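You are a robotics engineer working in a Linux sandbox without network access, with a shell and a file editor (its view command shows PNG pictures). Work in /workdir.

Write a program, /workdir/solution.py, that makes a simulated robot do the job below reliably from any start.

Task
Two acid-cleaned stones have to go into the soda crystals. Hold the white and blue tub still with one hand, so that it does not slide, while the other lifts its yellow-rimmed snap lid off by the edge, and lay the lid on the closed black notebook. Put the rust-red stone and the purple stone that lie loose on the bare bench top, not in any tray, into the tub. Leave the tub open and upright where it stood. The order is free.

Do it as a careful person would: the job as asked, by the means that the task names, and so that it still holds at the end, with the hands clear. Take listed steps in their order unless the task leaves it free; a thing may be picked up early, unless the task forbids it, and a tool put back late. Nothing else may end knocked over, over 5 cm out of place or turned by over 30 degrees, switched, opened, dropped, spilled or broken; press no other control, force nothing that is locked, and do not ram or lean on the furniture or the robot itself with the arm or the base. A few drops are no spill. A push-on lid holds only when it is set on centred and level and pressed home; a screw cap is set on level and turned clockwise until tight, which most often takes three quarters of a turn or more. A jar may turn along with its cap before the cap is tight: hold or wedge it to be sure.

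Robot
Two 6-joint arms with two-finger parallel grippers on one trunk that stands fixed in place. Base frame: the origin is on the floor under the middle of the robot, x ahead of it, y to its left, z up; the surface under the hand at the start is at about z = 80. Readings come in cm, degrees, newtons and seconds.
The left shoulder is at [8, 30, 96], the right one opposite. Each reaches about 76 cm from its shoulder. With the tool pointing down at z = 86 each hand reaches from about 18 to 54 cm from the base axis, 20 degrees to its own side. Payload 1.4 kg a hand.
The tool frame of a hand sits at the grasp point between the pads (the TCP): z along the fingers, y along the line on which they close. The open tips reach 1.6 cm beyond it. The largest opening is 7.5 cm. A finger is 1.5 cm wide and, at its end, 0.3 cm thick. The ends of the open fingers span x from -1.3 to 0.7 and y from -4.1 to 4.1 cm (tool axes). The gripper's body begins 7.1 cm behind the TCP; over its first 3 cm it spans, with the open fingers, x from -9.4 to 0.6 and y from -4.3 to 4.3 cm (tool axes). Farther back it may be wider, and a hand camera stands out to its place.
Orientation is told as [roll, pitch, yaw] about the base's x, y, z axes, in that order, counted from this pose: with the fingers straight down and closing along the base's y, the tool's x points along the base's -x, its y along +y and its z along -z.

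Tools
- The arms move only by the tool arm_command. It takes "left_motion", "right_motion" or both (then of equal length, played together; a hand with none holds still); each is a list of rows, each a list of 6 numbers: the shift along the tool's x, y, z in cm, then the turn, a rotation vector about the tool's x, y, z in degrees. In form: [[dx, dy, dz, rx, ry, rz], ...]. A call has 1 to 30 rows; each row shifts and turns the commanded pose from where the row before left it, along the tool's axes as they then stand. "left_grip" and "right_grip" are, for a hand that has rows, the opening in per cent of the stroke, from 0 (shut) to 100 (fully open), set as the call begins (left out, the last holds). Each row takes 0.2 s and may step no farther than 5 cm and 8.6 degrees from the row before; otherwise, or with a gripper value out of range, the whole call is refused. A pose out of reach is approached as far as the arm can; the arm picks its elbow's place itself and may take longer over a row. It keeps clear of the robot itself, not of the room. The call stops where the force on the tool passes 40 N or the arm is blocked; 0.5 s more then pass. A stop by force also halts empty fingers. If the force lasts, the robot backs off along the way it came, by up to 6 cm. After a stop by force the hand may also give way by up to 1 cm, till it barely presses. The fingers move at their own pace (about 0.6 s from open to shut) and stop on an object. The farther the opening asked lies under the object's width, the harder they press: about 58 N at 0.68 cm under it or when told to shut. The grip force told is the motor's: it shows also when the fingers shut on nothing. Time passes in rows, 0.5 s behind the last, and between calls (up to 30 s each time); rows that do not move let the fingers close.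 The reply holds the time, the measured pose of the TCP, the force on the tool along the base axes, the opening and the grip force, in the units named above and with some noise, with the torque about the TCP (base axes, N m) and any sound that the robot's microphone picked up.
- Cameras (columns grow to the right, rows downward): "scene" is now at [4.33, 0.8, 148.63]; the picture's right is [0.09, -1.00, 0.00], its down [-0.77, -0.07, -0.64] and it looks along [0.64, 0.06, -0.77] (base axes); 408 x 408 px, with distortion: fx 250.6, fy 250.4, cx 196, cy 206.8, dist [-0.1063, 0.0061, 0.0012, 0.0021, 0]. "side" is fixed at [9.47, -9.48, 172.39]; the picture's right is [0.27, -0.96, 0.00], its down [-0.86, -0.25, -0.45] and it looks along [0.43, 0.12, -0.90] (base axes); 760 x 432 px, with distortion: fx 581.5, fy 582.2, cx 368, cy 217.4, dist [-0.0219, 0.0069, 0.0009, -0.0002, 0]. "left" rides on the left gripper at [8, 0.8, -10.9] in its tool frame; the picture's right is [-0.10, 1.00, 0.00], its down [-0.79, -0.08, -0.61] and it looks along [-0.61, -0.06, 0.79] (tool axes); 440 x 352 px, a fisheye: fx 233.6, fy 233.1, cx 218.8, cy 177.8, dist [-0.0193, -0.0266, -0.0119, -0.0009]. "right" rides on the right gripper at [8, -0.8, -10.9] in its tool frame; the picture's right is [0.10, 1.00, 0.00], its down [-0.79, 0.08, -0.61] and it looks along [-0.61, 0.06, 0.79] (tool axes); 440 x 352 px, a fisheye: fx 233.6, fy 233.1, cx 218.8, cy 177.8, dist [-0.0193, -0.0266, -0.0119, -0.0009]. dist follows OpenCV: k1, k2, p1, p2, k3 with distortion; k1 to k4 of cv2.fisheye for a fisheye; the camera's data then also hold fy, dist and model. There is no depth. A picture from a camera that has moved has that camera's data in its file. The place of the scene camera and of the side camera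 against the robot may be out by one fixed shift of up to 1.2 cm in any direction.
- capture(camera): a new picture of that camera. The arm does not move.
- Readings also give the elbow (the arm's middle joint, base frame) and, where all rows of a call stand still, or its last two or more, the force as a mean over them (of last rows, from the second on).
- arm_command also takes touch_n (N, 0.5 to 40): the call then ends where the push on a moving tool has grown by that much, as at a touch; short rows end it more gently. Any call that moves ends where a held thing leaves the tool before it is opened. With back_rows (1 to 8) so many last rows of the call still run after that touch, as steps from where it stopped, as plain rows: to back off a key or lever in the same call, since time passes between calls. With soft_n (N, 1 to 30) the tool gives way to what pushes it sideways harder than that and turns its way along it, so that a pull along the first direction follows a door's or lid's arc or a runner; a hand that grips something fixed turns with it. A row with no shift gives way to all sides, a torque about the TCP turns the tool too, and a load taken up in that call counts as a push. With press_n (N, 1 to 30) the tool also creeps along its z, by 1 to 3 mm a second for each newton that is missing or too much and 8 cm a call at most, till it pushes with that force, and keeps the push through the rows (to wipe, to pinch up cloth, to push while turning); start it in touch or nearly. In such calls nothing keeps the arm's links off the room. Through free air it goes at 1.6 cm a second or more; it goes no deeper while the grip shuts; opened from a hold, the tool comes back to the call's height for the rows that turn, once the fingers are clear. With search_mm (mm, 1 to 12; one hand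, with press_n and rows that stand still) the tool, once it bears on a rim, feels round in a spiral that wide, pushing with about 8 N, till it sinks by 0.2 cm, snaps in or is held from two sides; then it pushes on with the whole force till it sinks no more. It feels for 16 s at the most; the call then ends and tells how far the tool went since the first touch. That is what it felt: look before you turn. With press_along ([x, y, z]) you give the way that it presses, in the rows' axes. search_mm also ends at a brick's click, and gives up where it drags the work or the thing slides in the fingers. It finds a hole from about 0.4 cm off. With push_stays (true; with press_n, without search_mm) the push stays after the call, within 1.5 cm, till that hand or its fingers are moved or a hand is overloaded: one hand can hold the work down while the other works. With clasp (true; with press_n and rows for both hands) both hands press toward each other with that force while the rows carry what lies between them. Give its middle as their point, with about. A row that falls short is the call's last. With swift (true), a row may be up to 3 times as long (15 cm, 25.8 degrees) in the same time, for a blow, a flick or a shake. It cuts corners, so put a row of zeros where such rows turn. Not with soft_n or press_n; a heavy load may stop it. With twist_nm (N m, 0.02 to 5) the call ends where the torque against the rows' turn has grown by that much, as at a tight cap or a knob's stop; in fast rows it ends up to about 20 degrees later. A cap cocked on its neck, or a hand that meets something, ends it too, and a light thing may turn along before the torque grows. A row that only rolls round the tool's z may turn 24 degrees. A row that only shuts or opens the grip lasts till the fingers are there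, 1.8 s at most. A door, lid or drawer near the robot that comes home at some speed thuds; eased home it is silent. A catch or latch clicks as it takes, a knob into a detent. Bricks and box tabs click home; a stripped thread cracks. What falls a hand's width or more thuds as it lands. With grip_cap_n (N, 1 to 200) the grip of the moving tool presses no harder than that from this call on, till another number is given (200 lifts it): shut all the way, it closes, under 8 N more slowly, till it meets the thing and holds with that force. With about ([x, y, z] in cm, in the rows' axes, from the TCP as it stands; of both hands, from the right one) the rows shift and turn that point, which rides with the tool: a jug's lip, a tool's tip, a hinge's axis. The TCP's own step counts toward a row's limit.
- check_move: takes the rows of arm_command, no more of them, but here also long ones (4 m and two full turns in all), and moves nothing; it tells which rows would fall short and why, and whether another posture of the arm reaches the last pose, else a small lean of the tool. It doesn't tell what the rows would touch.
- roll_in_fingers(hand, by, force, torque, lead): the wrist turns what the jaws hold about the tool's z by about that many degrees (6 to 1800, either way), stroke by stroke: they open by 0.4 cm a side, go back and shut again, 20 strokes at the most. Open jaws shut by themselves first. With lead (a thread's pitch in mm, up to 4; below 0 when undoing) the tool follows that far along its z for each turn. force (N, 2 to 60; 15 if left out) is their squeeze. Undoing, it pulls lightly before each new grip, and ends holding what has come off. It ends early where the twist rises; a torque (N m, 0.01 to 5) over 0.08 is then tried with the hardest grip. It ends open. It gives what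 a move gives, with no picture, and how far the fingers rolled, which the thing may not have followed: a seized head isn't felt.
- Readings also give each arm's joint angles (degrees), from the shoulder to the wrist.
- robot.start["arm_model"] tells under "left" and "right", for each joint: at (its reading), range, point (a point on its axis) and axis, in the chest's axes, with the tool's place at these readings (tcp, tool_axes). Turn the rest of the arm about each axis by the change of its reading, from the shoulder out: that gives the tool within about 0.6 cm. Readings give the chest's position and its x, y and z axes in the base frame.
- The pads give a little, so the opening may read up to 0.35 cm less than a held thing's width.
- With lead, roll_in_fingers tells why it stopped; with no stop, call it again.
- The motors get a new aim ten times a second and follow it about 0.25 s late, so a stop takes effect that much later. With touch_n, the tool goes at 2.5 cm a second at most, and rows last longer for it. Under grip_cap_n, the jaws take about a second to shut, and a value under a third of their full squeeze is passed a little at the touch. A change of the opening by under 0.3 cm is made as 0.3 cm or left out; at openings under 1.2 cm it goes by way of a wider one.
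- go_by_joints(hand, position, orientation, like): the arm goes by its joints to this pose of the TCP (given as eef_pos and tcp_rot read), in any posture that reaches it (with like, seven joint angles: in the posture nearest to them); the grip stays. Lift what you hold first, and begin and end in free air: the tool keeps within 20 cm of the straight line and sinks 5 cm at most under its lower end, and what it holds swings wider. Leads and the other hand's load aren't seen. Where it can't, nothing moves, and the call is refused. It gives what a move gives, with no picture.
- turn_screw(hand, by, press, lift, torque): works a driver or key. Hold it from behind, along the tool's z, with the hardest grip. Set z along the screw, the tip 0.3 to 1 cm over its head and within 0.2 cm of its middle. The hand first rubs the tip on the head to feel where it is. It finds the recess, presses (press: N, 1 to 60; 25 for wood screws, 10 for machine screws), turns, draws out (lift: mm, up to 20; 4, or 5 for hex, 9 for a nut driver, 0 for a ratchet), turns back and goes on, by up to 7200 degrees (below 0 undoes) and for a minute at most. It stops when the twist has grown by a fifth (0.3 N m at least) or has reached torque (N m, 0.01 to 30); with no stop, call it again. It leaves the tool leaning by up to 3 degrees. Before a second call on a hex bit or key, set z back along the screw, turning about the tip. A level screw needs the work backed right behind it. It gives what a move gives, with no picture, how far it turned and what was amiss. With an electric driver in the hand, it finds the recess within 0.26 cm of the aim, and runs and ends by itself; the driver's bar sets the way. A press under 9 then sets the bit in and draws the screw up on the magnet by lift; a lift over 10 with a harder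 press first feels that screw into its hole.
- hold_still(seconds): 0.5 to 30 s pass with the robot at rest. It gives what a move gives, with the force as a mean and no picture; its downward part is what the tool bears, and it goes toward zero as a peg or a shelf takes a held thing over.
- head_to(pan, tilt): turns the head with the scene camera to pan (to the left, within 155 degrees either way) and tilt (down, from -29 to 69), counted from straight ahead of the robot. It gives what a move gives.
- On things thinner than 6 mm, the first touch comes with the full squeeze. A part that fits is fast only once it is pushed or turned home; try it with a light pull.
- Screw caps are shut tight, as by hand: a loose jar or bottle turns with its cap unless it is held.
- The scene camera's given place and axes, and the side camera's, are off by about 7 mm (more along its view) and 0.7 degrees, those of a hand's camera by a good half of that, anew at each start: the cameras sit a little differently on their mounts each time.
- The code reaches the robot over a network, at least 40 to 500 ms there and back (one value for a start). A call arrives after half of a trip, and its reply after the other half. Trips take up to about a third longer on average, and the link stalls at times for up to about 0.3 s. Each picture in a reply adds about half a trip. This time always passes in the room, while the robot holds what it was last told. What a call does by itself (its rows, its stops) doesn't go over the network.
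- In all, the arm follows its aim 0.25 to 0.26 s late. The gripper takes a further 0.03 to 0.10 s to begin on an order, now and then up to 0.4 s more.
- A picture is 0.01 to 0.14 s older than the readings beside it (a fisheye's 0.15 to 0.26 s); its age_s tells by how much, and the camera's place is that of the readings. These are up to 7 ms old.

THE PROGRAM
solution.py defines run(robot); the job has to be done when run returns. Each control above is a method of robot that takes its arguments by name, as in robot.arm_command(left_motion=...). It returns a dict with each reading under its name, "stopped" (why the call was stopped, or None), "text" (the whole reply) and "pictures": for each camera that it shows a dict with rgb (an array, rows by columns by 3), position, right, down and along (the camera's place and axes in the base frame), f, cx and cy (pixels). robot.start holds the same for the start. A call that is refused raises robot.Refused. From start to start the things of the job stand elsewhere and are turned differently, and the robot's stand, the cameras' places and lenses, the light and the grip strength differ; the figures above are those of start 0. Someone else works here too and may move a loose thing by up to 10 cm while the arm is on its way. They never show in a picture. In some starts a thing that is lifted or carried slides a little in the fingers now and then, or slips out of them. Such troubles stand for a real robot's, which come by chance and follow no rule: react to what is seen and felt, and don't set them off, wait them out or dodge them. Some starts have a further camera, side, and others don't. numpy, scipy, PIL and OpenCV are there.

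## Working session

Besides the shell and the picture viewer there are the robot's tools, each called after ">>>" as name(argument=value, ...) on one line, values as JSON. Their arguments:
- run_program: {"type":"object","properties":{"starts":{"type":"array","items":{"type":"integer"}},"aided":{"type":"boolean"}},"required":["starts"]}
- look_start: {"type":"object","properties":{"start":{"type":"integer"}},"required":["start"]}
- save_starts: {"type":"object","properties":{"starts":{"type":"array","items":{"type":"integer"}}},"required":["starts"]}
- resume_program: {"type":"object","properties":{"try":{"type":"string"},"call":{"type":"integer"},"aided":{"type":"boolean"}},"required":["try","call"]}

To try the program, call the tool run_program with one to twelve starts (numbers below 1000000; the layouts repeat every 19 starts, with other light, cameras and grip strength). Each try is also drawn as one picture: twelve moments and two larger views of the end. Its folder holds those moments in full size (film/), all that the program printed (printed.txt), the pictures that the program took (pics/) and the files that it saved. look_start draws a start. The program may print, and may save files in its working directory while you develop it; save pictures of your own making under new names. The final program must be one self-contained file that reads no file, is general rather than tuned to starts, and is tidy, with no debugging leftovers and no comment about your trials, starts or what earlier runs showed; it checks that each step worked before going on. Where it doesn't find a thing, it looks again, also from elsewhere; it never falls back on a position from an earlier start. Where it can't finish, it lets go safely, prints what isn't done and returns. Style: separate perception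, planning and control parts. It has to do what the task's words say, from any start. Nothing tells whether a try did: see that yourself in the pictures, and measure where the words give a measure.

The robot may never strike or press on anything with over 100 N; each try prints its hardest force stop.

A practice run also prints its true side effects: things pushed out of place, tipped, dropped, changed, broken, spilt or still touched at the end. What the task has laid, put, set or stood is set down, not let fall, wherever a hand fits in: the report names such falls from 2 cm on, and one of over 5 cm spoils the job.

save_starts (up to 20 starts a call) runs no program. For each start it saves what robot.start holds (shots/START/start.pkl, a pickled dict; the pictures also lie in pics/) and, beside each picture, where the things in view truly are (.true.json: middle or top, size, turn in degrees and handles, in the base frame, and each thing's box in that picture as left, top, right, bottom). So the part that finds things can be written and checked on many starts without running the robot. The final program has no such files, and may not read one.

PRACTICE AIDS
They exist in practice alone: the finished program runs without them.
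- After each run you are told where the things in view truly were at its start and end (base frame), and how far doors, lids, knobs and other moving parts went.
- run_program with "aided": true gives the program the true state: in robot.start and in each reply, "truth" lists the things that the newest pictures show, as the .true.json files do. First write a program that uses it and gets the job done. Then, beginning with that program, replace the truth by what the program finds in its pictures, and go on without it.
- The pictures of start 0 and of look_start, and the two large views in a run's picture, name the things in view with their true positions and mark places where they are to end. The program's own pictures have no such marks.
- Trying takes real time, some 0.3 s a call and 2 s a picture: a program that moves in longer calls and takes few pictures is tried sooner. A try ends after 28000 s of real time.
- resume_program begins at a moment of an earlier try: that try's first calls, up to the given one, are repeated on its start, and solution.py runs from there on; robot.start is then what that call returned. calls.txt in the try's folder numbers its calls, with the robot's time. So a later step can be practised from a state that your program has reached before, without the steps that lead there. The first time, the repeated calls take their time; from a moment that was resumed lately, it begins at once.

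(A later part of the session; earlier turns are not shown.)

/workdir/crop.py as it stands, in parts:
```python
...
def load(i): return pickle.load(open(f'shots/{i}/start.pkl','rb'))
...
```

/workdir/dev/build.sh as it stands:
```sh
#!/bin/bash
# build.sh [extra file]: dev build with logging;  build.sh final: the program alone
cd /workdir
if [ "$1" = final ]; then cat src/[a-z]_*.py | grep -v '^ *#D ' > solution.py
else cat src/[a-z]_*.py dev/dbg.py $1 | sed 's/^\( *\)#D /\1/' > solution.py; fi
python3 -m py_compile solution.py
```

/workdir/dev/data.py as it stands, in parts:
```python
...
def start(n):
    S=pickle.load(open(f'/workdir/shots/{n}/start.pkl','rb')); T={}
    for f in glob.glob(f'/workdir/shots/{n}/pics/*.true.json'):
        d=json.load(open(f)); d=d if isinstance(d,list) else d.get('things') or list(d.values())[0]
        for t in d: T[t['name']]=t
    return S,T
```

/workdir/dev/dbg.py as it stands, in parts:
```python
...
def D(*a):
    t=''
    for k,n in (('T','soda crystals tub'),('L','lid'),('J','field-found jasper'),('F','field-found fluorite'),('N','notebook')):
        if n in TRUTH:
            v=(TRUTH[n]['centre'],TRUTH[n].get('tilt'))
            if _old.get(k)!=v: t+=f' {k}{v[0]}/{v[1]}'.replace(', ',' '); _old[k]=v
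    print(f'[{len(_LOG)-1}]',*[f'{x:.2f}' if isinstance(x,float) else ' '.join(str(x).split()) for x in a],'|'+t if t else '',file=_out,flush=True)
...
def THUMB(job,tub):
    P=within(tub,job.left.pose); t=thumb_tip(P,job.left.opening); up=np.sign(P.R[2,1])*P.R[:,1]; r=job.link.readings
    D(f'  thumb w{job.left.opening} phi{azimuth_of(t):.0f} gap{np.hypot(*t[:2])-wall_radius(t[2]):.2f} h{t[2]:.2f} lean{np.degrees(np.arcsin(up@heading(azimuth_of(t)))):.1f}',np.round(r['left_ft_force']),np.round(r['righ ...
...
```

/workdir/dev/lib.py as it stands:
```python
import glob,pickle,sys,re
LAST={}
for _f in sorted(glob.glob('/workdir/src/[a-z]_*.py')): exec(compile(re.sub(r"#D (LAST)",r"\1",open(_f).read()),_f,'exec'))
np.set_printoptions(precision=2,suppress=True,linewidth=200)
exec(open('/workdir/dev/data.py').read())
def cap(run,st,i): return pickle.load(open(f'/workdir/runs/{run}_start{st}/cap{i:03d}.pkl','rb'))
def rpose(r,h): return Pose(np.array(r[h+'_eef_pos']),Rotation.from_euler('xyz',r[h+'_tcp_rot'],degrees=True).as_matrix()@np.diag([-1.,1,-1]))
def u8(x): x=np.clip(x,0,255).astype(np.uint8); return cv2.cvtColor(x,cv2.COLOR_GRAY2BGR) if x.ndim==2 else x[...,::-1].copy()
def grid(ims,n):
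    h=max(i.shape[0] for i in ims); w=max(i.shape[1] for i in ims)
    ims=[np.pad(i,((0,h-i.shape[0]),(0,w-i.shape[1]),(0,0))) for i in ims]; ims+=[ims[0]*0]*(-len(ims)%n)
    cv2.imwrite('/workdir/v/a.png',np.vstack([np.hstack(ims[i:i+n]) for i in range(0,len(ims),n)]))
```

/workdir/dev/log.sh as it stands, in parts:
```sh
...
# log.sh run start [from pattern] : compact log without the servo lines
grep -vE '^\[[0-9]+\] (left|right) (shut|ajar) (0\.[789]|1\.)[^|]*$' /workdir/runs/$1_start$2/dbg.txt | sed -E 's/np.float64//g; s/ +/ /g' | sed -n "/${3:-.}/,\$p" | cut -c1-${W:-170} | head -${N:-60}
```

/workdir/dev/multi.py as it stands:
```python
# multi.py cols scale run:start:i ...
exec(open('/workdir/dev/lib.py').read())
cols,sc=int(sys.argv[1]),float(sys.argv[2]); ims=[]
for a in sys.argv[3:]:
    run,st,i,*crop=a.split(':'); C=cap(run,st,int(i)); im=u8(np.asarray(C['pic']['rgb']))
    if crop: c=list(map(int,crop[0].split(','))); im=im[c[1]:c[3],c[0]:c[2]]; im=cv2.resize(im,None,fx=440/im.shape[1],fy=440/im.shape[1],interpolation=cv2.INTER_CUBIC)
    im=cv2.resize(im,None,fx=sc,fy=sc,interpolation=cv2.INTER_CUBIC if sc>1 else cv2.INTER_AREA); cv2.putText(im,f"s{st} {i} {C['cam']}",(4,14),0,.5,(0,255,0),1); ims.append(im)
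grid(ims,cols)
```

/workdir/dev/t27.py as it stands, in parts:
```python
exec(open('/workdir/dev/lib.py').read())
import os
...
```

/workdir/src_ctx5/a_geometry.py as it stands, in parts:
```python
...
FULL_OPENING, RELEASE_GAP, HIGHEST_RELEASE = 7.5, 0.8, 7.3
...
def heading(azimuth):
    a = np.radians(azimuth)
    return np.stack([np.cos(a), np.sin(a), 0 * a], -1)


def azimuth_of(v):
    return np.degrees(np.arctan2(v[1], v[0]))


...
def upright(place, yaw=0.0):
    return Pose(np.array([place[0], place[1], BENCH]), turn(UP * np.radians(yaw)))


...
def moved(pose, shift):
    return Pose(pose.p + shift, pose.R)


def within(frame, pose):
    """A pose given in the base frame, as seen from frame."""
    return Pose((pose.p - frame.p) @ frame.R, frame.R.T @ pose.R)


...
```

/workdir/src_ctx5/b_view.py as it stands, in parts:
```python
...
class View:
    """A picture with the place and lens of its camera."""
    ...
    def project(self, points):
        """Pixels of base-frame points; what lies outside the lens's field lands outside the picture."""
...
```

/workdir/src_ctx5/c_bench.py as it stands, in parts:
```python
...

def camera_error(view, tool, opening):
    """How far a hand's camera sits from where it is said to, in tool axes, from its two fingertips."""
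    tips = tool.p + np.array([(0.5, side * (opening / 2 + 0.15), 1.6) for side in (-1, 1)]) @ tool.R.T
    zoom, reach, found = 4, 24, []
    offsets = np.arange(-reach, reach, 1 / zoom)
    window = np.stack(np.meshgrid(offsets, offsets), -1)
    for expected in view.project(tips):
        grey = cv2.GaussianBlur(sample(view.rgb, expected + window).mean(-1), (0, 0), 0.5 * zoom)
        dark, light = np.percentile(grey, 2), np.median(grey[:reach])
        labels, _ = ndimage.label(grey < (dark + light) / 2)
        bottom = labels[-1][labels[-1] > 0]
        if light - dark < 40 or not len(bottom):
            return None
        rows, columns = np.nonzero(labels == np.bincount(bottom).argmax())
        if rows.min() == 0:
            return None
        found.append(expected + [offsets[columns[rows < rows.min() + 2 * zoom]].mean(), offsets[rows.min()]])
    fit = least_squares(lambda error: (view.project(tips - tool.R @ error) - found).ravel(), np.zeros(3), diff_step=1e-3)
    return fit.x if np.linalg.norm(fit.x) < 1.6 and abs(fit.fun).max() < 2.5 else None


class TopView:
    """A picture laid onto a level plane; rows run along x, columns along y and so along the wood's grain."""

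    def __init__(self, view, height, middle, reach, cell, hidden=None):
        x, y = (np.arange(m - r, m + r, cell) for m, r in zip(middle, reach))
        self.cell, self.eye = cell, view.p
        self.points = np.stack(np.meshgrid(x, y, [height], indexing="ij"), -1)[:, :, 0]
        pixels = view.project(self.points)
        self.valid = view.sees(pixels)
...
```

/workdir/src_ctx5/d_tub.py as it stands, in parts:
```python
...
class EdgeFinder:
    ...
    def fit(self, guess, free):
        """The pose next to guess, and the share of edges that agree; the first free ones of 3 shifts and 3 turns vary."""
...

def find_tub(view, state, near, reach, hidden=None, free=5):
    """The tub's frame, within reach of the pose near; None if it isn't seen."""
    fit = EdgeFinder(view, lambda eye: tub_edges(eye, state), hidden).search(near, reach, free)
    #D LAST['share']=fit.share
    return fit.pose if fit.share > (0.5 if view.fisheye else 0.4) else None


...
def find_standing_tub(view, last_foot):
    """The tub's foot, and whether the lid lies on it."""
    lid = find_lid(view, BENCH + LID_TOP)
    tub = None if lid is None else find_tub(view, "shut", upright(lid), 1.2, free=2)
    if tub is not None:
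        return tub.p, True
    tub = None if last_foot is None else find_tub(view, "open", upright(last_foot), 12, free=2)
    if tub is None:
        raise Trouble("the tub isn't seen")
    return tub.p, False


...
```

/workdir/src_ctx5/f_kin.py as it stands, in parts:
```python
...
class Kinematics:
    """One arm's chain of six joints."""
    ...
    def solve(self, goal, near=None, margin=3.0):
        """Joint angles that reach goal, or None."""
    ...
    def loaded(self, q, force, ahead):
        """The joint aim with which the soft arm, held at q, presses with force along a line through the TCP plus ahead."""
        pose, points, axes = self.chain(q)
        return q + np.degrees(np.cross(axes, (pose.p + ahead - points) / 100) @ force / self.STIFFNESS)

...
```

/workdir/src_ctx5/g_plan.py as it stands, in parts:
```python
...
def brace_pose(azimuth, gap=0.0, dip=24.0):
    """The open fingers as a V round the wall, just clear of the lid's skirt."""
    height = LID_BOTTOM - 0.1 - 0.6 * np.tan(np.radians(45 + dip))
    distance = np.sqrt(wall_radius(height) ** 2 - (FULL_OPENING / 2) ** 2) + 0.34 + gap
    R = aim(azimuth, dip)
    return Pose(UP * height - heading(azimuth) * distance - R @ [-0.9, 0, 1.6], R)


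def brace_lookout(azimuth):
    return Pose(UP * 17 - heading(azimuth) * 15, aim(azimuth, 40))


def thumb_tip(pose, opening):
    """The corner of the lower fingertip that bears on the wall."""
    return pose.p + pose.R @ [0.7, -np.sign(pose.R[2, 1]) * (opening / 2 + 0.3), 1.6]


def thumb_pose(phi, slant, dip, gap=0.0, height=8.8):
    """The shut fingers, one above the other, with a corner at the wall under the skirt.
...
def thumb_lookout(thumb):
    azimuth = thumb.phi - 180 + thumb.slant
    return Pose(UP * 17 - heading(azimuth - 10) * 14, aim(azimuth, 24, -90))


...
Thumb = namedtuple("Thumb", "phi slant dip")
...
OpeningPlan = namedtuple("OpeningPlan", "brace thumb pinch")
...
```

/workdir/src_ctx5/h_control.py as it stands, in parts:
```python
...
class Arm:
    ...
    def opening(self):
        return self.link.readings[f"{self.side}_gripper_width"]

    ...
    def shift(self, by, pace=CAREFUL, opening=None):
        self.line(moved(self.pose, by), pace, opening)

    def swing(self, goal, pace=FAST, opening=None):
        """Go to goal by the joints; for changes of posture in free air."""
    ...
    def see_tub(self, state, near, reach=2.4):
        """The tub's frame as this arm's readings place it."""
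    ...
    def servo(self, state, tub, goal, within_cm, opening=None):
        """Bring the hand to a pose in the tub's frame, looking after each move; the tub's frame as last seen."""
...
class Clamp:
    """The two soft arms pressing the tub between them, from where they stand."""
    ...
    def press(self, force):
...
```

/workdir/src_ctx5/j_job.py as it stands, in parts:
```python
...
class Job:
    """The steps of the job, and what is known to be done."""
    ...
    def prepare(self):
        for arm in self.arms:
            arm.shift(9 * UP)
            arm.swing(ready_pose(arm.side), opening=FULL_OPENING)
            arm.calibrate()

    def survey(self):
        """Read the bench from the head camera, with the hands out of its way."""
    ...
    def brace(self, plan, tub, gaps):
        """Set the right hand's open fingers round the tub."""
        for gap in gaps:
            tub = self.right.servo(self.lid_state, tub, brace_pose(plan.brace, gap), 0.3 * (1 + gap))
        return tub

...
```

```bash
cd /workdir && sed -E 's/np.float64//g; s/ +/ /g' runs/038_start1/dbg.txt | cut -c1-190 | head -30; echo; sed -E 's/np.float64//g; s/ +/ /g' runs/038_start7/dbg.txt | cut -c1-190 | head -42
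```

```text
[0] camera error left [-0.08 -0.54 0.83] | T[63.1 11.7 85.4]/0 L[63.1 11.7 90.6]/0 J[53.4 -0.3 81.4]/0 F[66.5 -15.5 81.4]/0 N[57.0 40.0 80.6]/0
[1] camera error right [0.47 0.44 0.25] 
[2] scene 0.70 foot [62.69 11.15] nb [56.25 37.75] lid None purp [ 65.59 -15.5 ] 0.97 rust [53.06 -0.94] 0.93 
[3] left shut 0.99 foot [64.15 11.58 80.2 ] tilt [-3.79 -0.11] tcp [-3.49 13.13 17.66] 
[4] right shut 1.00 foot [63.42 12.63 80.29] tilt [-0.71 -1.36] tcp [ -5.16 -15.71 17.51] 
[4] OpeningPlan(brace=72, thumb=Thumb(phi=84, slant=30, dip=8), pinch=Pinch(phi=100, dip=8)) 
[5] right shut 0.92 foot [63.35 12.49 80.44] tilt [-0.74 -1.19] tcp [-3.04 -9.3 8.67] 
[6] right shut 0.96 foot [63.34 12.42 80.4 ] tilt [-0.6 -0.88] tcp [-2.45 -6.93 8.19] 
[7] left shut 0.94 foot [63.17 11.22 79.94] tilt [-4.02 -0.28] tcp [ 1.93 10.86 9.34] 
[8] right shut 0.98 foot [63.35 12.43 80.39] tilt [-0.64 -0.67] tcp [-1.89 -5.88 8.39] 
[9] left shut 0.95 foot [63.13 11.18 80.29] tilt [-4.25 0.05] tcp [0.31 8.05 6.92] 
[10] left shut 0.99 foot [63.3 11.25 80.18] tilt [-4.18 -0.29] tcp [0.65 8.11 9.54] 
[11] left shut 0.99 foot [63.28 11.28 80.12] tilt [-4.09 -0.28] tcp [0.76 8.12 9.72] 
[12] left shut 1.00 foot [63.25 11.22 80.11] tilt [-4.01 -0.23] tcp [0.87 7.4 9.6 ] 
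[13] left shut 0.98 foot [63.24 11.21 80.1 ] tilt [-4.04 -0.21] tcp [0.7 7.29 9.17] 
[14] left shut 0.98 foot [62.9 10.32 80.19] tilt [-4.1 0.19] tcp [0.77 7.19 9.08] | T[63.0 11.7 85.4]/0 L[63.0 11.7 90.6]/0
[14] thumb w0.15 phi83 gap0.02 h8.85 lean7.0 [ 5. 14. 0.] [ -1. -14. 2.] 
[14] pried heard: pop 17 1.45 | L[63.0 11.7 90.8]/1
[15] left ajar 0.93 foot [63.31 11.51 80.03] tilt [-4.01 -0.26] tcp [1.29 9.02 9.62] | T[63.1 11.7 85.4]/0 L[63.1 11.7 90.7]/0
[16] left ajar 0.90 foot [63.57 11.2 80.45] tilt [-4.35 0.45] tcp [-2.06 8.89 9.39] 
[17] left ajar 0.94 foot [63.61 11.09 80.45] tilt [-4.29 0.51] tcp [-1.65 8.88 11.56] 
[18] left ajar 0.97 foot [63.58 11.07 80.47] tilt [-4.34 0.65] tcp [-1.5 7.04 11.56] 
[18] pinched 0.89 | T[63.2 11.5 85.4]/1 L[63.2 11.4 91.0]/4
[19] right ajar 0.95 foot [63.63 12.01 80.43] tilt [-0.97 -0.98] tcp [-1.99 -5.67 7.87] | T[63.2 11.5 85.4]/0 L[63.1 11.3 93.8]/4
[20] lifted 0.85 | L[62.5 13.4 96.4]/5
[21] notebook 0.92 15 [57.35 40.56 80.77] [-2.05 0.36] 0.85 | L[57.2 37.7 90.9]/30
[22] notebook 0.99 15 [57.11 40.62 80.57] [-1.86 -0.45] 0.85 | L[57.5 39.9 86.8]/29
[23] low | L[57.8 39.9 82.0]/2
[24] scene 0.56 foot [63.16 10.89] nb [56. 37.75] lid [57. 38.5 82.15] purp [ 65.6 -15.5] 0.96 rust [53.04 -0.92] 0.93 | L[57.6 39.8 81.8]/0 N[56.8 40.0 80.6]/0
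[25] scene 0.55 foot [63.31 11.98] nb [56.25 39. ] lid [57.25 39.5 82.15] purp [ 65.75 -14.4 ] 0.95 rust [53.07 0.17] 0.90 

[0] camera error left None | T[39.9 8.7 85.4]/0 L[39.9 8.7 90.6]/0 J[39.1 -8.9 81.4]/0 F[46.1 -4.0 81.4]/0 N[47.0 40.0 80.6]/0
[1] camera error right [ 0.57 0.3 -0.8 ] 
[2] scene 0.94 foot [40.16 8.8 ] nb [46.75 38.75] lid None rust [39.38 -9. ] 0.99 purp [46.23 -3.95] 0.75 
[3] left shut 0.98 foot [39.43 9.46 80.02] tilt [-3.4 -0.93] tcp [-2.95 12.57 17.26] 
[4] right shut 0.96 foot [40.09 9.81 80.26] tilt [-1.87 -0.99] tcp [ 1.66 -15.84 17.34] 
[4] OpeningPlan(brace=92, thumb=Thumb(phi=92, slant=30, dip=8), pinch=Pinch(phi=108, dip=8)) 
[5] right shut 0.89 foot [39.9 9.98 80.58] tilt [-2.11 -0.63] tcp [ 0.76 -10.26 8.36] 
[6] right shut 0.83 foot [39.93 10.02 80.71] tilt [-2.15 -0.93] tcp [-0.37 -7.46 8.1 ] 
[7] right shut 0.81 foot [39.95 9.98 80.66] tilt [-2.01 -0.89] tcp [ 0.19 -7.22 8.49] 
[8] left shut 0.93 foot [38.48 8.87 80.07] tilt [-3.88 -0.83] tcp [-0.1 10.85 8.81] 
[9] right shut 0.80 foot [39.96 9.96 80.68] tilt [-2.24 -0.67] tcp [ 0.22 -6.27 8.24] 
[10] left shut 0.95 foot [38.54 8.92 80.2 ] tilt [-3.89 -0.69] tcp [-0.31 8.19 8.8 ] 
[11] left shut 0.97 foot [38.52 8.9 80.32] tilt [-3.93 -0.67] tcp [-0.4 7.2 8.48] 
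[12] left shut 0.96 foot [38.57 8.94 80.29] tilt [-3.91 -0.74] tcp [-0.36 7.21 9.21] 
[13] left shut 0.95 foot [38.18 9.18 80.37] tilt [-3.92 -1.43] tcp [-0.71 6.36 9.24] | T[39.6 9.2 85.4]/1 L[39.6 9.1 90.7]/1
[13] thumb w0.22 phi98 gap-0.83 h9.01 lean4.2 [-1. 13. 2.] [ -2. -15. -0.] 
[13] pried heard: pop 17 1.45 | T[39.5 9.1 85.4]/1 L[39.5 9.1 90.9]/2
[14] left ajar 0.93 foot [38.78 9.49 80.13] tilt [-3.74 -0.95] tcp [-0.38 8.5 9.89] | T[40.0 9.1 85.4]/0 L[40.0 9.1 90.7]/0
[15] left ajar 0.89 foot [39.34 9.7 79.97] tilt [-3.69 -0.48] tcp [-3.62 8.17 11.42] 
[16] left ajar 0.90 foot [39.27 9.69 79.92] tilt [-4.01 -0.25] tcp [-2.67 8.17 11.87] 
[17] left ajar 0.89 foot [39.26 9.74 79.89] tilt [-3.86 -0.44] tcp [-2.79 8.24 11.22] 
[18] left ajar 0.87 foot [39.15 9.55 79.93] tilt [-3.91 -0.47] tcp [-2.25 7.22 11.06] 
[19] left ajar 0.90 foot [39.17 9.57 79.97] tilt [-3.93 -0.36] tcp [-2.35 6.59 11.13] 
[19] pinched 0.00 
[20] right ajar 0.73 foot [40.28 10.24 80.72] tilt [-2.42 -1.56] tcp [ 0.16 -6.13 8.35] 
[21] lifted 0.00 
[21] TROUBLE the left hand has lost the lid 
[22] scene 0.97 foot [40.29 9.24] nb [46.5 38.75] lid None rust [39.43 -9.06] 1.00 purp [46.05 -3.91] 0.75 
[23] left ajar 0.96 foot [39.78 9.46 80.82] tilt [-6.9 3.47] tcp [-2.45 11.87 17.62] 
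[24] right ajar 0.94 foot [40.12 10.3 80.12] tilt [-1.88 -0.19] tcp [ 1.92 -16.47 17.48] 
[24] OpeningPlan(brace=92, thumb=Thumb(phi=92, slant=30, dip=8), pinch=Pinch(phi=108, dip=8)) 
[25] right ajar 0.86 foot [39.98 10.41 80.63] tilt [-2.27 -1.09] tcp [ 0.59 -9.78 8.33] 
[26] right ajar 0.79 foot [40.05 10.42 80.7 ] tilt [-2.38 -1.15] tcp [-0.38 -7.48 8.18] 
[27] right ajar 0.76 foot [40.08 10.37 80.69] tilt [-2.26 -0.97] tcp [ 0.24 -7.18 8.47] 
[27] SHORT left row 12: joint 4 at its end (1 is at the shoulder); short by 0.9 cm and 4.0 degrees) 
[28] left ajar 0.93 foot [38.65 9.34 79.93] tilt [-4. -0.85] tcp [-0.03 11.25 9.78] 
[29] right ajar 0.78 foot [40.11 10.42 80.75] tilt [-2.55 -1.35] tcp [ 0.13 -6.3 8.1 ] 
[30] left ajar 0.87 foot [39.14 9.57 80.02] tilt [-4.17 -0.33] tcp [-3.23 7.99 11.16] 
[31] left ajar 0.89 foot [39.22 9.64 79.98] tilt [-3.92 -0.5 ] tcp [-3.23 8.09 11.06] 
[32] left ajar 0.88 foot [39.29 9.76 79.98] tilt [-4.12 -0.23] tcp [-2.88 8.03 11.53] 
[33] left ajar 0.88 foot [39.19 9.6 79.93] tilt [-4.11 -0.11] tcp [-2.27 7.03 11.81] 
[34] left ajar 0.87 foot [39.15 9.57 79.94] tilt [-4.1 -0.14] tcp [-2.06 6.73 11.37] 
```

```bash
cd /workdir && grep -h "camera error" runs/03[258]_start*/dbg.txt | cut -c1-60 | sort | uniq | head -40; python3 dev/multi.py 2 1.2 038:7:0 038:7:0:60,140,380,352 038:7:1 038:7:13
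```

```text
[0] camera error left None | T[39.9 8.7 85.4]/0 L[39.9 8.7 9
[0] camera error left [ 0.17 -0.06 0.12] | T[46.9 -0.1 85.4]
[0] camera error left [-0.07 -0.2 0.06] | T[50.1 11.1 85.4]/
[0] camera error left [-0.08 -0.21 0.05] | T[50.1 11.1 85.4]
[0] camera error left [-0.08 -0.52 0.79] | T[63.1 11.7 85.4]
[0] camera error left [-0.08 -0.54 0.83] | T[63.1 11.7 85.4]
[0] camera error left [-0.17 -0.72 0.3 ] | T[53.0 16.8 85.4]
[0] camera error left [-0.18 -0.2 -0.07] | T[64.0 15.7 85.4]
[0] camera error left [-0.19 -0.73 0.29] | T[53.0 16.8 85.4]
[0] camera error left [-0.8 0.03 0.81] | T[43.7 14.2 85.4]/0
[0] camera error left [-0.81 0.05 0.82] | T[43.7 14.2 85.4]/
[0] camera error left [0.45 0. 0.66] | T[42.9 -0.4 85.4]/0 L
[0] camera error left [0.45 0.02 0.66] | T[42.9 -0.4 85.4]/0
[1] camera error right [ 0.57 0.3 -0.8 ] 
[1] camera error right [-0.06 0.31 0.21] 
[1] camera error right [-0.07 0.32 0.24] 
[1] camera error right [-0.09 0.32 0.13] 
[1] camera error right [-0.32 -0.06 0.14] 
[1] camera error right [-0.35 -0.05 0.13] 
[1] camera error right [-0.48 0.29 0.69] 
[1] camera error right [-0.49 0.32 0.67] 
[1] camera error right [-0.51 0.43 0.99] 
[1] camera error right [-0.51 0.46 1. ] 
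[1] camera error right [-0.85 0.16 0.42] 
[1] camera error right [-0.85 0.16 0.43] 
[1] camera error right [0.45 0.42 0.21] 
[1] camera error right [0.47 0.44 0.25] 
```

View /workdir/v/a.png

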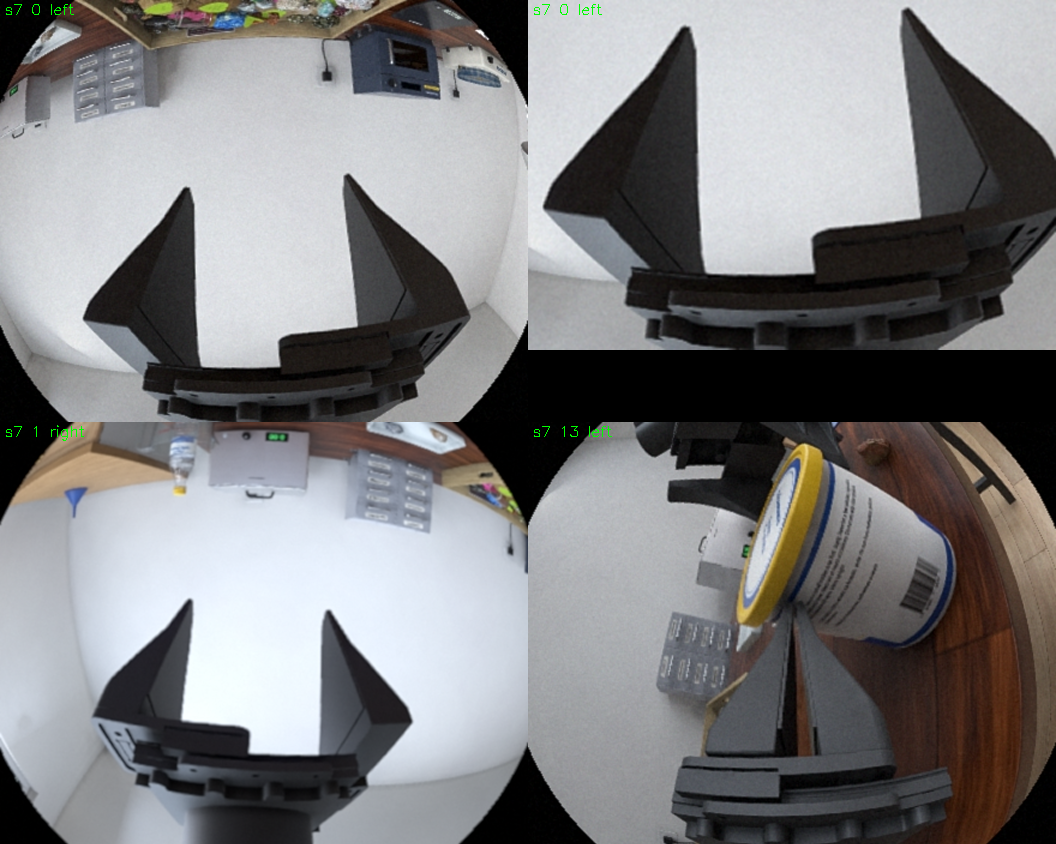

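```bash
cd /workdir && cat > dev/t28.py <<'E'
exec(open('/workdir/dev/lib.py').read())
src=open('/workdir/src/b_view.py').read()+open('/workdir/src/c_bench.py').read()
import inspect
code=src[src.index('def camera_error'):src.index('class TopView')].replace('    return fit.x if','    print(np.array(found)-view.project(tips),fit.x,np.linalg.norm(fit.x),fit.fun)\n    return fit.x if')
exec(code)
for st in (7,1,2,3,4,5,6,13):
  for i,h in ((0,'left'),(1,'right')):
    C=cap('038',st,i); print(st,h,end=' '); camera_error(View(C['pic']),rpose(C['r'],h),C['r'][h+'_gripper_width'])
E
python3 dev/t28.py | paste - - | sed 's/ \+/ /g'; grep -n "def camera_error" src/*
```

```text
7 left [[-0.98 0.25]	 [12.83 -0.5 ]] [-0.78 -0.45 1.33] 1.6093350175609538 [ 0.01 0.05 -0. -0.05]
7 right [[-1.45 1.25]	 [-8.73 0. ]] [ 0.57 0.3 -0.8 ] 1.0293383068544908 [ 0.01 -0.2 -0.02 0.2 ]
1 left [[ 4.83 5.25]	 [11.33 5. ]] [-0.08 -0.54 0.83] 0.9888844615785392 [-0.01 -0.1 0.01 0.1 ]
1 right [[-7.17 8.25]	 [-7.21 7. ]] [0.47 0.44 0.25] 0.6891255238159011 [ 0.03 -0.39 -0.04 0.4 ]
2 left [[-0.63 11.25]	 [ 1.81 11.75]] [0.45 0. 0.66] 0.8029018731059242 [ 0.02 0.17 -0.01 -0.16]
2 right [[-7.27 -1.5 ]	 [-0.12 -0.75]] [-0.48 0.29 0.69] 0.885239874739398 [-0.01 0.14 0.02 -0.14]
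3 left [[-6.8 -3.5 ]	 [ 2.54 -5.25]] [-0.81 0.05 0.82] 1.1535048956279246 [-0.04 -0.36 0.02 0.35]
3 right [[-5.5 0.5 ]	 [-3.56 0.5 ]] [-0.06 0.31 0.21] 0.3803667537738199 [-0. 0.03 0. -0.03]
4 left [[ 8.99 -0.75]	 [12.22 -0.75]] [-0.17 -0.72 0.3 ] 0.7989006770043434 [-0.01 -0.11 0.01 0.11]
4 right [[-11.28 0.75]	 [ -1.51 1. ]] [-0.51 0.46 1. ] 1.2097565839314768 [ 0.01 -0.11 -0.01 0.12]
5 left [[ 2.48 -1. ]	 [ 3.38 -0.75]] [-0.08 -0.21 0.05] 0.2273196228208837 [ 0.01 0.1 -0.01 -0.1 ]
5 right [[-4.58 -8.25]	 [ 2.37 -8.25]] [-0.85 0.16 0.43] 0.9637388127351509 [ 0.02 -0.37 -0.04 0.38]
6 left [[ 2.39 -3.25]	 [ 2.89 -3. ]] [-0.18 -0.2 -0.07] 0.2725090887068325 [ 0.01 0.12 -0.01 -0.12]
6 right [[ 0.25 -3.25]	 [ 2.51 -3. ]] [-0.32 -0.06 0.14] 0.35585789263934575 [ 0. -0.05 -0.01 0.05]
13 left [[1.05 2.75]	 [1.26 3.5 ]] [ 0.17 -0.06 0.12] 0.2165803365743726 [ 0.03 0.31 -0.02 -0.31]
13 right [[-5.38 -0.75]	 [-3.91 -0.25]] [-0.09 0.32 0.13] 0.3576225510968783 [-0.02 0.29 0.03 -0.29]
src/c_bench.py:33:def camera_error(view, tool, opening):
```

```bash
cd /workdir && python3 - <<'E'
import re
p='src/c_bench.py'; s=open(p).read()
s=s.replace("zoom, reach, found = 4, 24, []","zoom, reach, found = 4, 30, []").replace("return fit.x if np.linalg.norm(fit.x) < 1.6 and abs(fit.fun).max() < 2.5 else None","return fit.x if np.linalg.norm(fit.x) < 3.0 and abs(fit.fun).max() < 1.5 else None")
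open(p,'w').write(s)
p='src/d_tub.py'; s=open(p).read()
s=s.replace("    return fit.pose if fit.share > (0.5 if view.fisheye else 0.4) else None","    return fit.pose if fit.share > least else None")
s=s.replace("def find_tub(view, state, near, reach, hidden=None, free=5):","def find_tub(view, state, near, reach, hidden=None, free=5, least=0.5):")
s=s.replace('find_tub(view, "shut", upright(lid), 1.2, free=2)','find_tub(view, "shut", upright(lid), 1.2, free=2, least=0.56)')
s=s.replace('find_tub(view, "open", upright(last_foot), 12, free=2)','find_tub(view, "open", upright(last_foot), 12, free=2, least=0.4)')
open(p,'w').write(s)
E
python3 dev/t28.py | paste - - | sed 's/ \+/ /g' | cut -c1-90 | head -6; cat dev/data.py | head -30; cat > dev/t29.py <<'E'
exec(open('/workdir/dev/lib.py').read())
S=pickle.load(open('/workdir/shots/6/start.pkl','rb'))
L,Rr=[Kinematics(S['arm_model'][h],np.array(S['chest position'])) for h in ('left','right')]
print(L.limits.T)
foot=np.array([64.2,16.3,80])
for b in range(48,80,4):
    q=Rr.solve(moved(brace_pose(b),foot))
    if q is None: print(b,None); continue
    print('brace',b,q,'aim',Rr.loaded(q,17*heading(b),5.7*heading(b))-q,Rr.loaded(q,17*heading(b+12),5.7*heading(b))-q)
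foot=np.array([64.3,15.5,80])
for phi in (56,64,72,80):
  for sl in (30,45,55,65):
    for dip in (8,16):
        q=L.solve(moved(thumb_pose(phi,sl,dip),foot))
        if q is not None: print(phi,sl,dip,q.round(),L.loaded(q,-17*heading(phi),np.zeros(3)).round())
E
python3 dev/t29.py
```

```text
7 left [[-0.97 0.25]	 [12.85 -0.5 ]] [-0.78 -0.45 1.34] 1.6108164120210213 [ 0.01 0.05 -0.
7 right [[-1.45 1.25]	 [-8.75 0. ]] [ 0.57 0.3 -0.8 ] 1.0320386819659177 [ 0.01 -0.2 -0.02
1 left [[ 4.83 5.25]	 [11.34 5. ]] [-0.08 -0.54 0.83] 0.9898446966012334 [-0.01 -0.1 0.01 
1 right [[-7.16 8.25]	 [-7.21 7.25]] [0.48 0.44 0.25] 0.6945968244960398 [ 0.02 -0.26 -0.0
2 left [[-0.62 11.25]	 [ 1.83 11.75]] [0.45 0. 0.66] 0.8029309375763057 [ 0.02 0.17 -0.01 
2 right [[-7.25 -1.5 ]	 [-0.14 -0.5 ]] [-0.47 0.29 0.69] 0.8829690579907964 [-0.02 0.27 0.
import json,glob,pickle
def start(n):
    S=pickle.load(open(f'/workdir/shots/{n}/start.pkl','rb')); T={}
    for f in glob.glob(f'/workdir/shots/{n}/pics/*.true.json'):
        d=json.load(open(f)); d=d if isinstance(d,list) else d.get('things') or list(d.values())[0]
        for t in d: T[t['name']]=t
    return S,T
[[-148.  -88.    2.  -88.    2. -118.]
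 [ 173.  118.  175.   88.  178.  118.]]
brace 48 [35.16 58.35 62.93 -6.74 78.28 -5.3 ] aim [  1.5   -0.9   -2.55 -13.16  -0.97   0.  ] [  3.31  -0.84  -2.37 -12.25  -5.35   0.42]
brace 52 [33.8  59.4  60.76 -5.04 73.43 -7.61] aim [  2.12  -0.88  -2.43 -12.88  -1.39   0.  ] [  3.89  -0.8   -2.21 -11.72  -5.74   0.42]
brace 56 [ 32.5   60.86  57.7   -2.67  68.64 -10.03] aim [  2.72  -0.85  -2.28 -12.52  -1.83   0.  ] [  4.45  -0.75  -2.03 -11.11  -6.14   0.42]
brace 60 [ 31.26  62.82  53.61   0.48  63.95 -12.57] aim [  3.32  -0.81  -2.1  -12.07  -2.28   0.  ] [  4.99  -0.7   -1.81 -10.43  -6.55   0.43]
brace 64 [ 30.09  65.54  47.92   4.75  59.36 -15.29] aim [  3.9   -0.77  -1.87 -11.54  -2.77   0.  ] [ 5.5  -0.64 -1.57 -9.68 -6.97  0.42]
brace 68 [ 29.01  69.28  40.13  10.39  54.92 -18.22] aim [  4.46  -0.72  -1.6  -10.95  -3.28   0.  ] [ 5.99 -0.58 -1.3  -8.86 -7.41  0.43]
brace 72 [ 28.02  75.96  26.28  19.5   50.63 -21.43] aim [  5.    -0.67  -1.23 -10.28  -3.84   0.  ] [ 6.45 -0.52 -0.95 -8.   -7.87  0.43]
76 None
56 65 8 [ -8.  72.  57. -19.  24.  83.] [ -2.  73.  58. -17.  12.  83.]
56 65 16 [-8. 71. 50.  5. 28. 72.] [-1. 71. 51. 10. 16. 72.]
64 55 8 [ -9.  73.  56. -17.  22.  83.] [ -2.  73.  57. -14.  11.  83.]
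64 55 16 [-9. 72. 49.  9. 26. 73.] [-1. 72. 50. 13. 16. 73.]
64 65 8 [ -8.  65.  74. -33.  32.  88.] [ -1.  66.  75. -32.  19.  88.]
64 65 16 [ -8.  62.  71. -13.  35.  80.] [-1. 62. 72. -9. 22. 80.]
72 45 8 [ -9.  73.  56. -14.  19.  84.] [ -2.  73.  56. -12.  11.  84.]
72 45 16 [-9. 72. 48. 13. 24. 75.] [-2. 72. 49. 16. 16. 74.]
72 55 8 [ -9.  65.  74. -32.  29.  89.] [ -2.  66.  75. -31.  18.  89.]
72 55 16 [ -8.  62.  71. -12.  32.  83.] [-1. 62. 72. -9. 22. 82.]
72 65 8 [ -8.  60.  87. -44.  40.  92.] [ -0.  60.  88. -43.  27.  91.]
72 65 16 [ -7.  56.  85. -26.  42.  87.] [ -0.  56.  86. -23.  29.  86.]
80 30 8 [-10.  80.  39.   9.  13.  80.] [-2. 81. 39. 11.  9. 80.]
80 45 8 [ -9.  65.  74. -31.  27.  92.] [ -2.  66.  75. -30.  18.  91.]
80 45 16 [ -9.  62.  71. -10.  30.  86.] [-2. 62. 72. -8. 22. 85.]
80 55 8 [ -8.  60.  87. -43.  37.  93.] [ -1.  60.  88. -43.  27.  93.]
80 55 16 [ -8.  56.  85. -26.  40.  89.] [ -1.  56.  86. -24.  29.  89.]
80 65 8 [ -7.  55.  97. -52.  49.  94.] [  1.  56.  98. -51.  36.  94.]
80 65 16 [ -6.  51.  96. -36.  51.  91.] [  1.  51.  97. -34.  38.  91.]
```

```bash
cd /workdir && cat > dev/x.py <<'E'
VARIANTS=[(64,64,55,8),(64,72,45,8),(60,68,55,8),(64,76,45,16)]
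def run(robot):
    job=Job(robot); job.prepare(); job.survey()
    left,right,foot=job.left,job.right,job.scene.foot
    right.swing(moved(brace_lookout(64), foot), opening=FULL_OPENING)
    left.swing(moved(thumb_lookout(Thumb(76,45,16)), foot), opening=0.15)
    tub, braced = (arm.see_tub('shut', upright(foot), 5.5) for arm in job.arms)
    for b,*t in VARIANTS:
        plan=OpeningPlan(b,Thumb(*t),None); D('VARIANT',b,t)
        braced=job.brace(plan,braced,(4.0,1.2))
        tub=left.servo('shut',tub,thumb_pose(*plan.thumb,3.0),1.5)
        braced=job.brace(plan,braced,(0.1,))
        for gap in (1.0,0.05): tub=left.servo('shut',tub,thumb_pose(*plan.thumb,gap),0.3,opening=0.15)
        clamp=Clamp(left,right,tub.R@heading(plan.thumb.phi),b)
        for f in (0,3,6,10,14,17,21):
            clamp.press(f); tub=left.see_tub('shut',tub); THUMB(job,tub)
            T=TRUTH['soda crystals tub']; D('   F',f,'yaw',T.get('turn'),T['centre'][:2],(left.joints-clamp.rest[0]).round(1),(right.joints-clamp.rest[1]).round(1))
            if abs(azimuth_of(thumb_tip(within(tub,left.pose),0.15))-t[0])>12: break
        clamp.press(5); clamp.press(-1); left.shift(2.5*heading(t[0])); right.shift(-2*heading(b))
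        tub=left.see_tub('shut',tub); braced=right.see_tub('shut',braced)
E
dev/build.sh dev/x.py; python3 -c "
import json,glob
d=json.load(open(glob.glob('shots/6/pics/*scene.true.json')[0])); d=d if isinstance(d,list) else list(d.values())[0]
print([t for t in d if 'tub' in t['name']])"
```

```text
Traceback (most recent call last):
  File "<string>", line 4, in <module>
    print([t for t in d if 'tub' in t['name']])
                      ^
TypeError: 'float' object is not iterable
```

>>> run_program(starts=[6], aided=true)

```text
start 6: the program ran to its end; ended at 217 s after 252 calls; force stops 0; side effects: none; picture: runs/039_start6/film.png
truly, at the start (base frame, cm): soda crystals tub middle [64.0, 15.7, 85.4], turned 73.0 degrees; field-found jasper middle [58.4, 1.6, 81.4], turned 88.0 degrees; field-found fluorite middle [68.9, -12.8, 81.4], turned 9.0 degrees; notebook middle [57.0, 35.0, 80.6], turned -90.0 degrees; lid middle [64.0, 15.7, 90.6], turned 73.0 degrees; microfibre cloth middle [58.1, -55.1, 80.3], its own corners [[41.5, -38.1, 80.3], [41.3, -70.5, 80.4], [73.6, -71.3, 80.3], [73.8, -39.0, 80.5]], 100% lying open; green stilbite note middle [76.2, 28.4, 80.8], its own corners [[74.0, 31.4, 80.8], [73.9, 25.6, 80.8], [79.1, 26.7, 80.8], [78.8, 30.5, 80.8]], 100% lying open; small bismuth bar middle [75.3, 19.9, 81.2], turned -90.0 degrees; peach stilbite on basalt middle [76.8, 28.2, 82.0], turned -90.0 degrees; red agate geode middle [76.5, 35.5, 81.9], turned -90.0 degrees; nail brush middle [76.0, -41.0, 81.7], turned -80.0 degrees; green bismuth note middle [77.4, 22.0, 80.8], its own corners [[75.1, 24.3, 80.9], [74.6, 20.1, 80.8], [79.8, 19.3, 80.8], [79.6, 24.8, 80.8]], 100% lying open; narrow geode half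 middle [77.6, 38.2, 81.7], turned -90.0 degrees; bismuth crystal middle [77.2, 20.6, 81.6], turned -90.0 degrees; dark blue dyed geode half middle [76.1, 44.9, 81.7], turned -90.0 degrees; big amethyst cluster middle [76.2, 12.7, 82.9], turned -90.0 degrees
truly, at the end (base frame, cm): soda crystals tub middle [61.3, 17.5, 85.4], turned 99.0 degrees; field-found jasper middle [58.4, 1.6, 81.4], turned 88.0 degrees; field-found fluorite middle [68.9, -12.8, 81.4], turned 9.0 degrees; lid middle [61.3, 17.5, 90.6], turned 99.0 degrees; notebook middle [55.9, 36.1, 80.6], turned -88.0 degrees; peach stilbite on basalt middle [80.2, 26.5, 82.0], turned -88.0 degrees; green stilbite note middle [79.6, 26.7, 80.8], its own corners [[77.3, 29.6, 80.8], [77.4, 23.8, 80.8], [82.6, 25.0, 80.8], [82.1, 28.8, 80.8]], 100% lying open; small bismuth bar middle [79.0, 18.1, 81.2], turned -88.0 degrees; red agate geode middle [79.7, 33.8, 81.9], turned -88.0 degrees; green bismuth note middle [81.0, 20.3, 80.8], its own corners [[78.7, 22.5, 80.9], [78.3, 18.3, 80.8], [83.5, 17.7, 80.8], [83.2, 23.1, 80.8]], 100% lying open; bismuth crystal middle [80.9, 18.9, 81.6], turned -88.0 degrees; narrow geode half middle [80.7, 36.5, 81.7], turned -88.0 degrees; big amethyst cluster middle [80.3, 11.0, 82.9], turned -88.0 degrees; blue agate slice middle [84.7, 30.0, 81.1], turned -88.0 degrees; alabaster slab middle [84.5, 20.4, 81.4], turned -88.0 degrees; dark blue dyed geode half middle [78.9, 43.2, 81.7], turned -88.0 degrees
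```

```bash
cd /workdir && grep -E "VARIANT|thumb|  F|SHORT|STOP" runs/039_start6/dbg.txt | sed -E 's/np.float64//g; s/ +/ /g; s/\|.*//' | cut -c1-150 | awk '/thumb/{a=$0; next} {print $0, a; a=""}' | sed -E 's/\[[0-9]+\]//g; s/yaw None//' | cut -c1-190
```

```text
 VARIANT 64 [64, 55, 8]  
 VARIANT 64 [72, 45, 8]   thumb w0.18 phi76 gap-0.02 h8.73 lean6.5 [ 9. 16. -0.] [-12. -20. 1.] 
 VARIANT 60 [68, 55, 8]   thumb w0.22 phi60 gap-0.14 h8.63 lean11.3 [ 4. 8. -2.] [-2. -8. 1.] 
 VARIANT 64 [76, 45, 16]   thumb w0.22 phi61 gap-0.17 h8.28 lean7.5 [ 7. 16. -2.] [ -7. -17. 2.] 
```

```bash
cd /workdir && grep -E "VARIANT|thumb|\] F|SHORT|STOP" runs/039_start6/dbg.txt | sed -E 's/np.float64//g; s/ +/ /g; s/\|.*//; s/\[[0-9]+\]//g; s/yaw None//; s/w0\.[0-9]+//' | awk '/thumb/{a=$0; next} {print $0, a; a=""}' | sed -E 's/ +/ /g; s/\[ /[/g; s/thumb//' | cut -c1-190; grep -c . runs/039_start6/dbg.txt
```

```text
 VARIANT 64 [64, 55, 8] 
 F 0 [62.8, 16.8] [0. 0. 0. 0. 0. 0.] [0. 0. 0. 0. 0. 0.]  phi64 gap-0.11 h8.69 lean6.7 [3. 0. -2.] [-6. -4. 1.] 
 F 3 [63.3, 16.2] [0.4 0. 0.5 -0.5 -0.9 0.5] [0.6 0.4 -0.9 -0.3 -0.2 0.1]  phi74 gap0.02 h8.67 lean4.4 [3. 1. -1.] [-7. -5. 1.] 
 F 6 [63.3, 16.3] [0.5 0. 0.5 -0.5 -1.2 0.5] [0.7 0.6 -0.7 -1.3 -0.3 0.1]  phi75 gap0.03 h8.68 lean4.1 [1. 3. -0.] [-7. -7. 1.] 
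 F 10 [63.3, 16.3] [0.7 0. 0.6 -0.6 -1.4 0.8] [0.8 0.6 -0.7 -1.4 -0.3 0.1]  phi75 gap0.02 h8.71 lean4.2 [4. 7. -2.] [-3. -6. 1.] 
 F 14 [63.3, 16.4] [0.9 -0.1 0.4 -0.4 -2. 0.6] [0.9 0.6 -0.5 -1.9 -0.5 0.2]  phi76 gap-0.01 h8.68 lean5.5 [6. 9. -1.] [-6. -11. 2.] 
 F 17 [63.3, 16.4] [1. -0.1 0.4 -0.4 -2.4 0.9] [0.9 0.6 -0.5 -2.1 -0.7 0.1]  phi76 gap-0.02 h8.67 lean6.0 [8. 13. -0.] [-8. -14. 1.] 
 F 21 [63.2, 16.4] [1.2 -0.2 0.9 -1.6 -2.7 1.7] [1. 0.7 -0.7 -2. -0.8 0. ]  phi76 gap-0.02 h8.73 lean6.5 [9. 16. -0.] [-12. -20. 1.] 
 VARIANT 64 [72, 45, 8] 
 F 0 [63.4, 16.3] [0. 0. 0. 0. 0. 0.] [0. 0. 0. 0. 0. 0.]  phi73 gap0.02 h8.44 lean7.1 [2. 0. -3.] [-8. -5. 1.] 
 F 3 [63.2, 16.3] [0.3 -0.2 0. -0.5 0. 0.2] [0.2 0.7 -1.3 0.8 -0.2 -0.2]  phi70 gap-0.12 h8.73 lean7.8 [3. 3. -2.] [0. -2. 1.] 
 F 6 [62.9, 16.5] [0.5 -0.3 -0.1 0.1 0.1 -0.1] [0.5 0.6 -0.9 0.4 -0.6 -0.1]  phi65 gap-0.14 h8.75 lean9.2 [7. 6. -3.] [2. -2. 2.] 
 F 10 [62.6, 16.8] [0.7 -0.3 0. -0.5 0.2 0.4] [0.7 0.6 -0.9 0.3 -1.1 -0.3]  phi60 gap-0.14 h8.63 lean11.3 [4. 8. -2.] [-2. -8. 1.] 
 VARIANT 60 [68, 55, 8] 
 F 0 [62.7, 16.7] [0. 0. 0. 0. 0. 0.] [0. 0. 0. 0. 0. 0.]  phi68 gap0.00 h8.60 lean6.9 [1. 0. -3.] [-7. -6. 0.] 
 F 3 [62.6, 16.8] [0.3 -0.1 0.2 0. -0.1 0. ] [0.3 -0.1 0. -0.3 0. 0.2]  phi67 gap-0.16 h8.65 lean7.2 [5. 2. -2.] [-2. -2. 1.] 
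 F 6 [62.5, 16.8] [0.5 0. 0.1 -0.1 -0.1 -0.1] [0.4 -0.1 0.2 -0.6 0. 0.2]  phi65 gap-0.20 h8.72 lean7.5 [4. 5. -2.] [2. -3. 1.] 
 F 10 [62.4, 16.9] [0.7 0. 0.1 0.5 -0.2 -0.7] [0.5 0. -0.1 -0.4 -0.3 0.2]  phi63 gap-0.19 h8.59 lean7.5 [9. 8. -3.] [-10. -12. 0.] 
 F 14 [62.3, 17.0] [0.9 0. 0. 0.8 -0.2 -0.7] [0.7 0. 0.1 -0.9 -0.5 0.2]  phi68 gap0.06 h8.81 lean8.0 [5. 10. -1.] [-2. -10. 3.] 
 F 17 [62.2, 17.0] [1. 0. 0. 0.5 -0.2 -0.6] [0.8 0.1 -0.1 -0.7 -0.6 0.2]  phi66 gap0.02 h8.80 lean8.2 [8. 14. -2.] [-12. -18. 2.] 
 F 21 [62.2, 17.0] [1.2 0.1 -0.1 1.4 -0.3 -1.6] [0.9 0. -0.2 -0.7 -0.7 0.2]  phi61 gap-0.17 h8.28 lean7.5 [7. 16. -2.] [-7. -17. 2.] 
 VARIANT 64 [76, 45, 16] 
 F 0 [62.3, 17.2] [0. 0. 0. 0. 0. 0.] [0. 0. 0. 0. 0. 0.]  phi78 gap0.04 h8.18 lean6.6 [3. 2. -2.] [3. 0. 1.] 
 F 3 [62.0, 17.2] [0.3 -0.2 0.2 0. 0.1 -0.1] [0.2 0.1 0.2 -0.5 -0.5 0. ]  phi75 gap-0.08 h8.18 lean7.9 [1. 3. -2.] [-4. -5. 0.] 
 F 6 [61.8, 17.2] [0.5 -0.2 0.6 -0.8 0. 0.2] [0.3 0. 0.9 -1.3 -0.8 0.1]  phi73 gap-0.16 h8.20 lean8.8 [6. 6. -3.] [-0. -4. 1.] 
 F 10 [61.3, 17.5] [0.7 -0.2 0.6 -0.5 0.1 -0.3] [0.7 0. 0.9 -1.1 -1.4 0. ]  phi66 gap-0.22 h8.07 lean11.4 [1. 7. -2.] [-3. -9. 1.] 
 F 14 [61.1, 17.6] [0.9 -0.2 0.1 0.1 0.1 -0.4] [0.9 -0.1 1.1 -1.5 -1.8 0. ]  phi63 gap-0.16 h8.26 lean12.6 [5. 11. -1.] [-0. -11. 1.] 
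131
```

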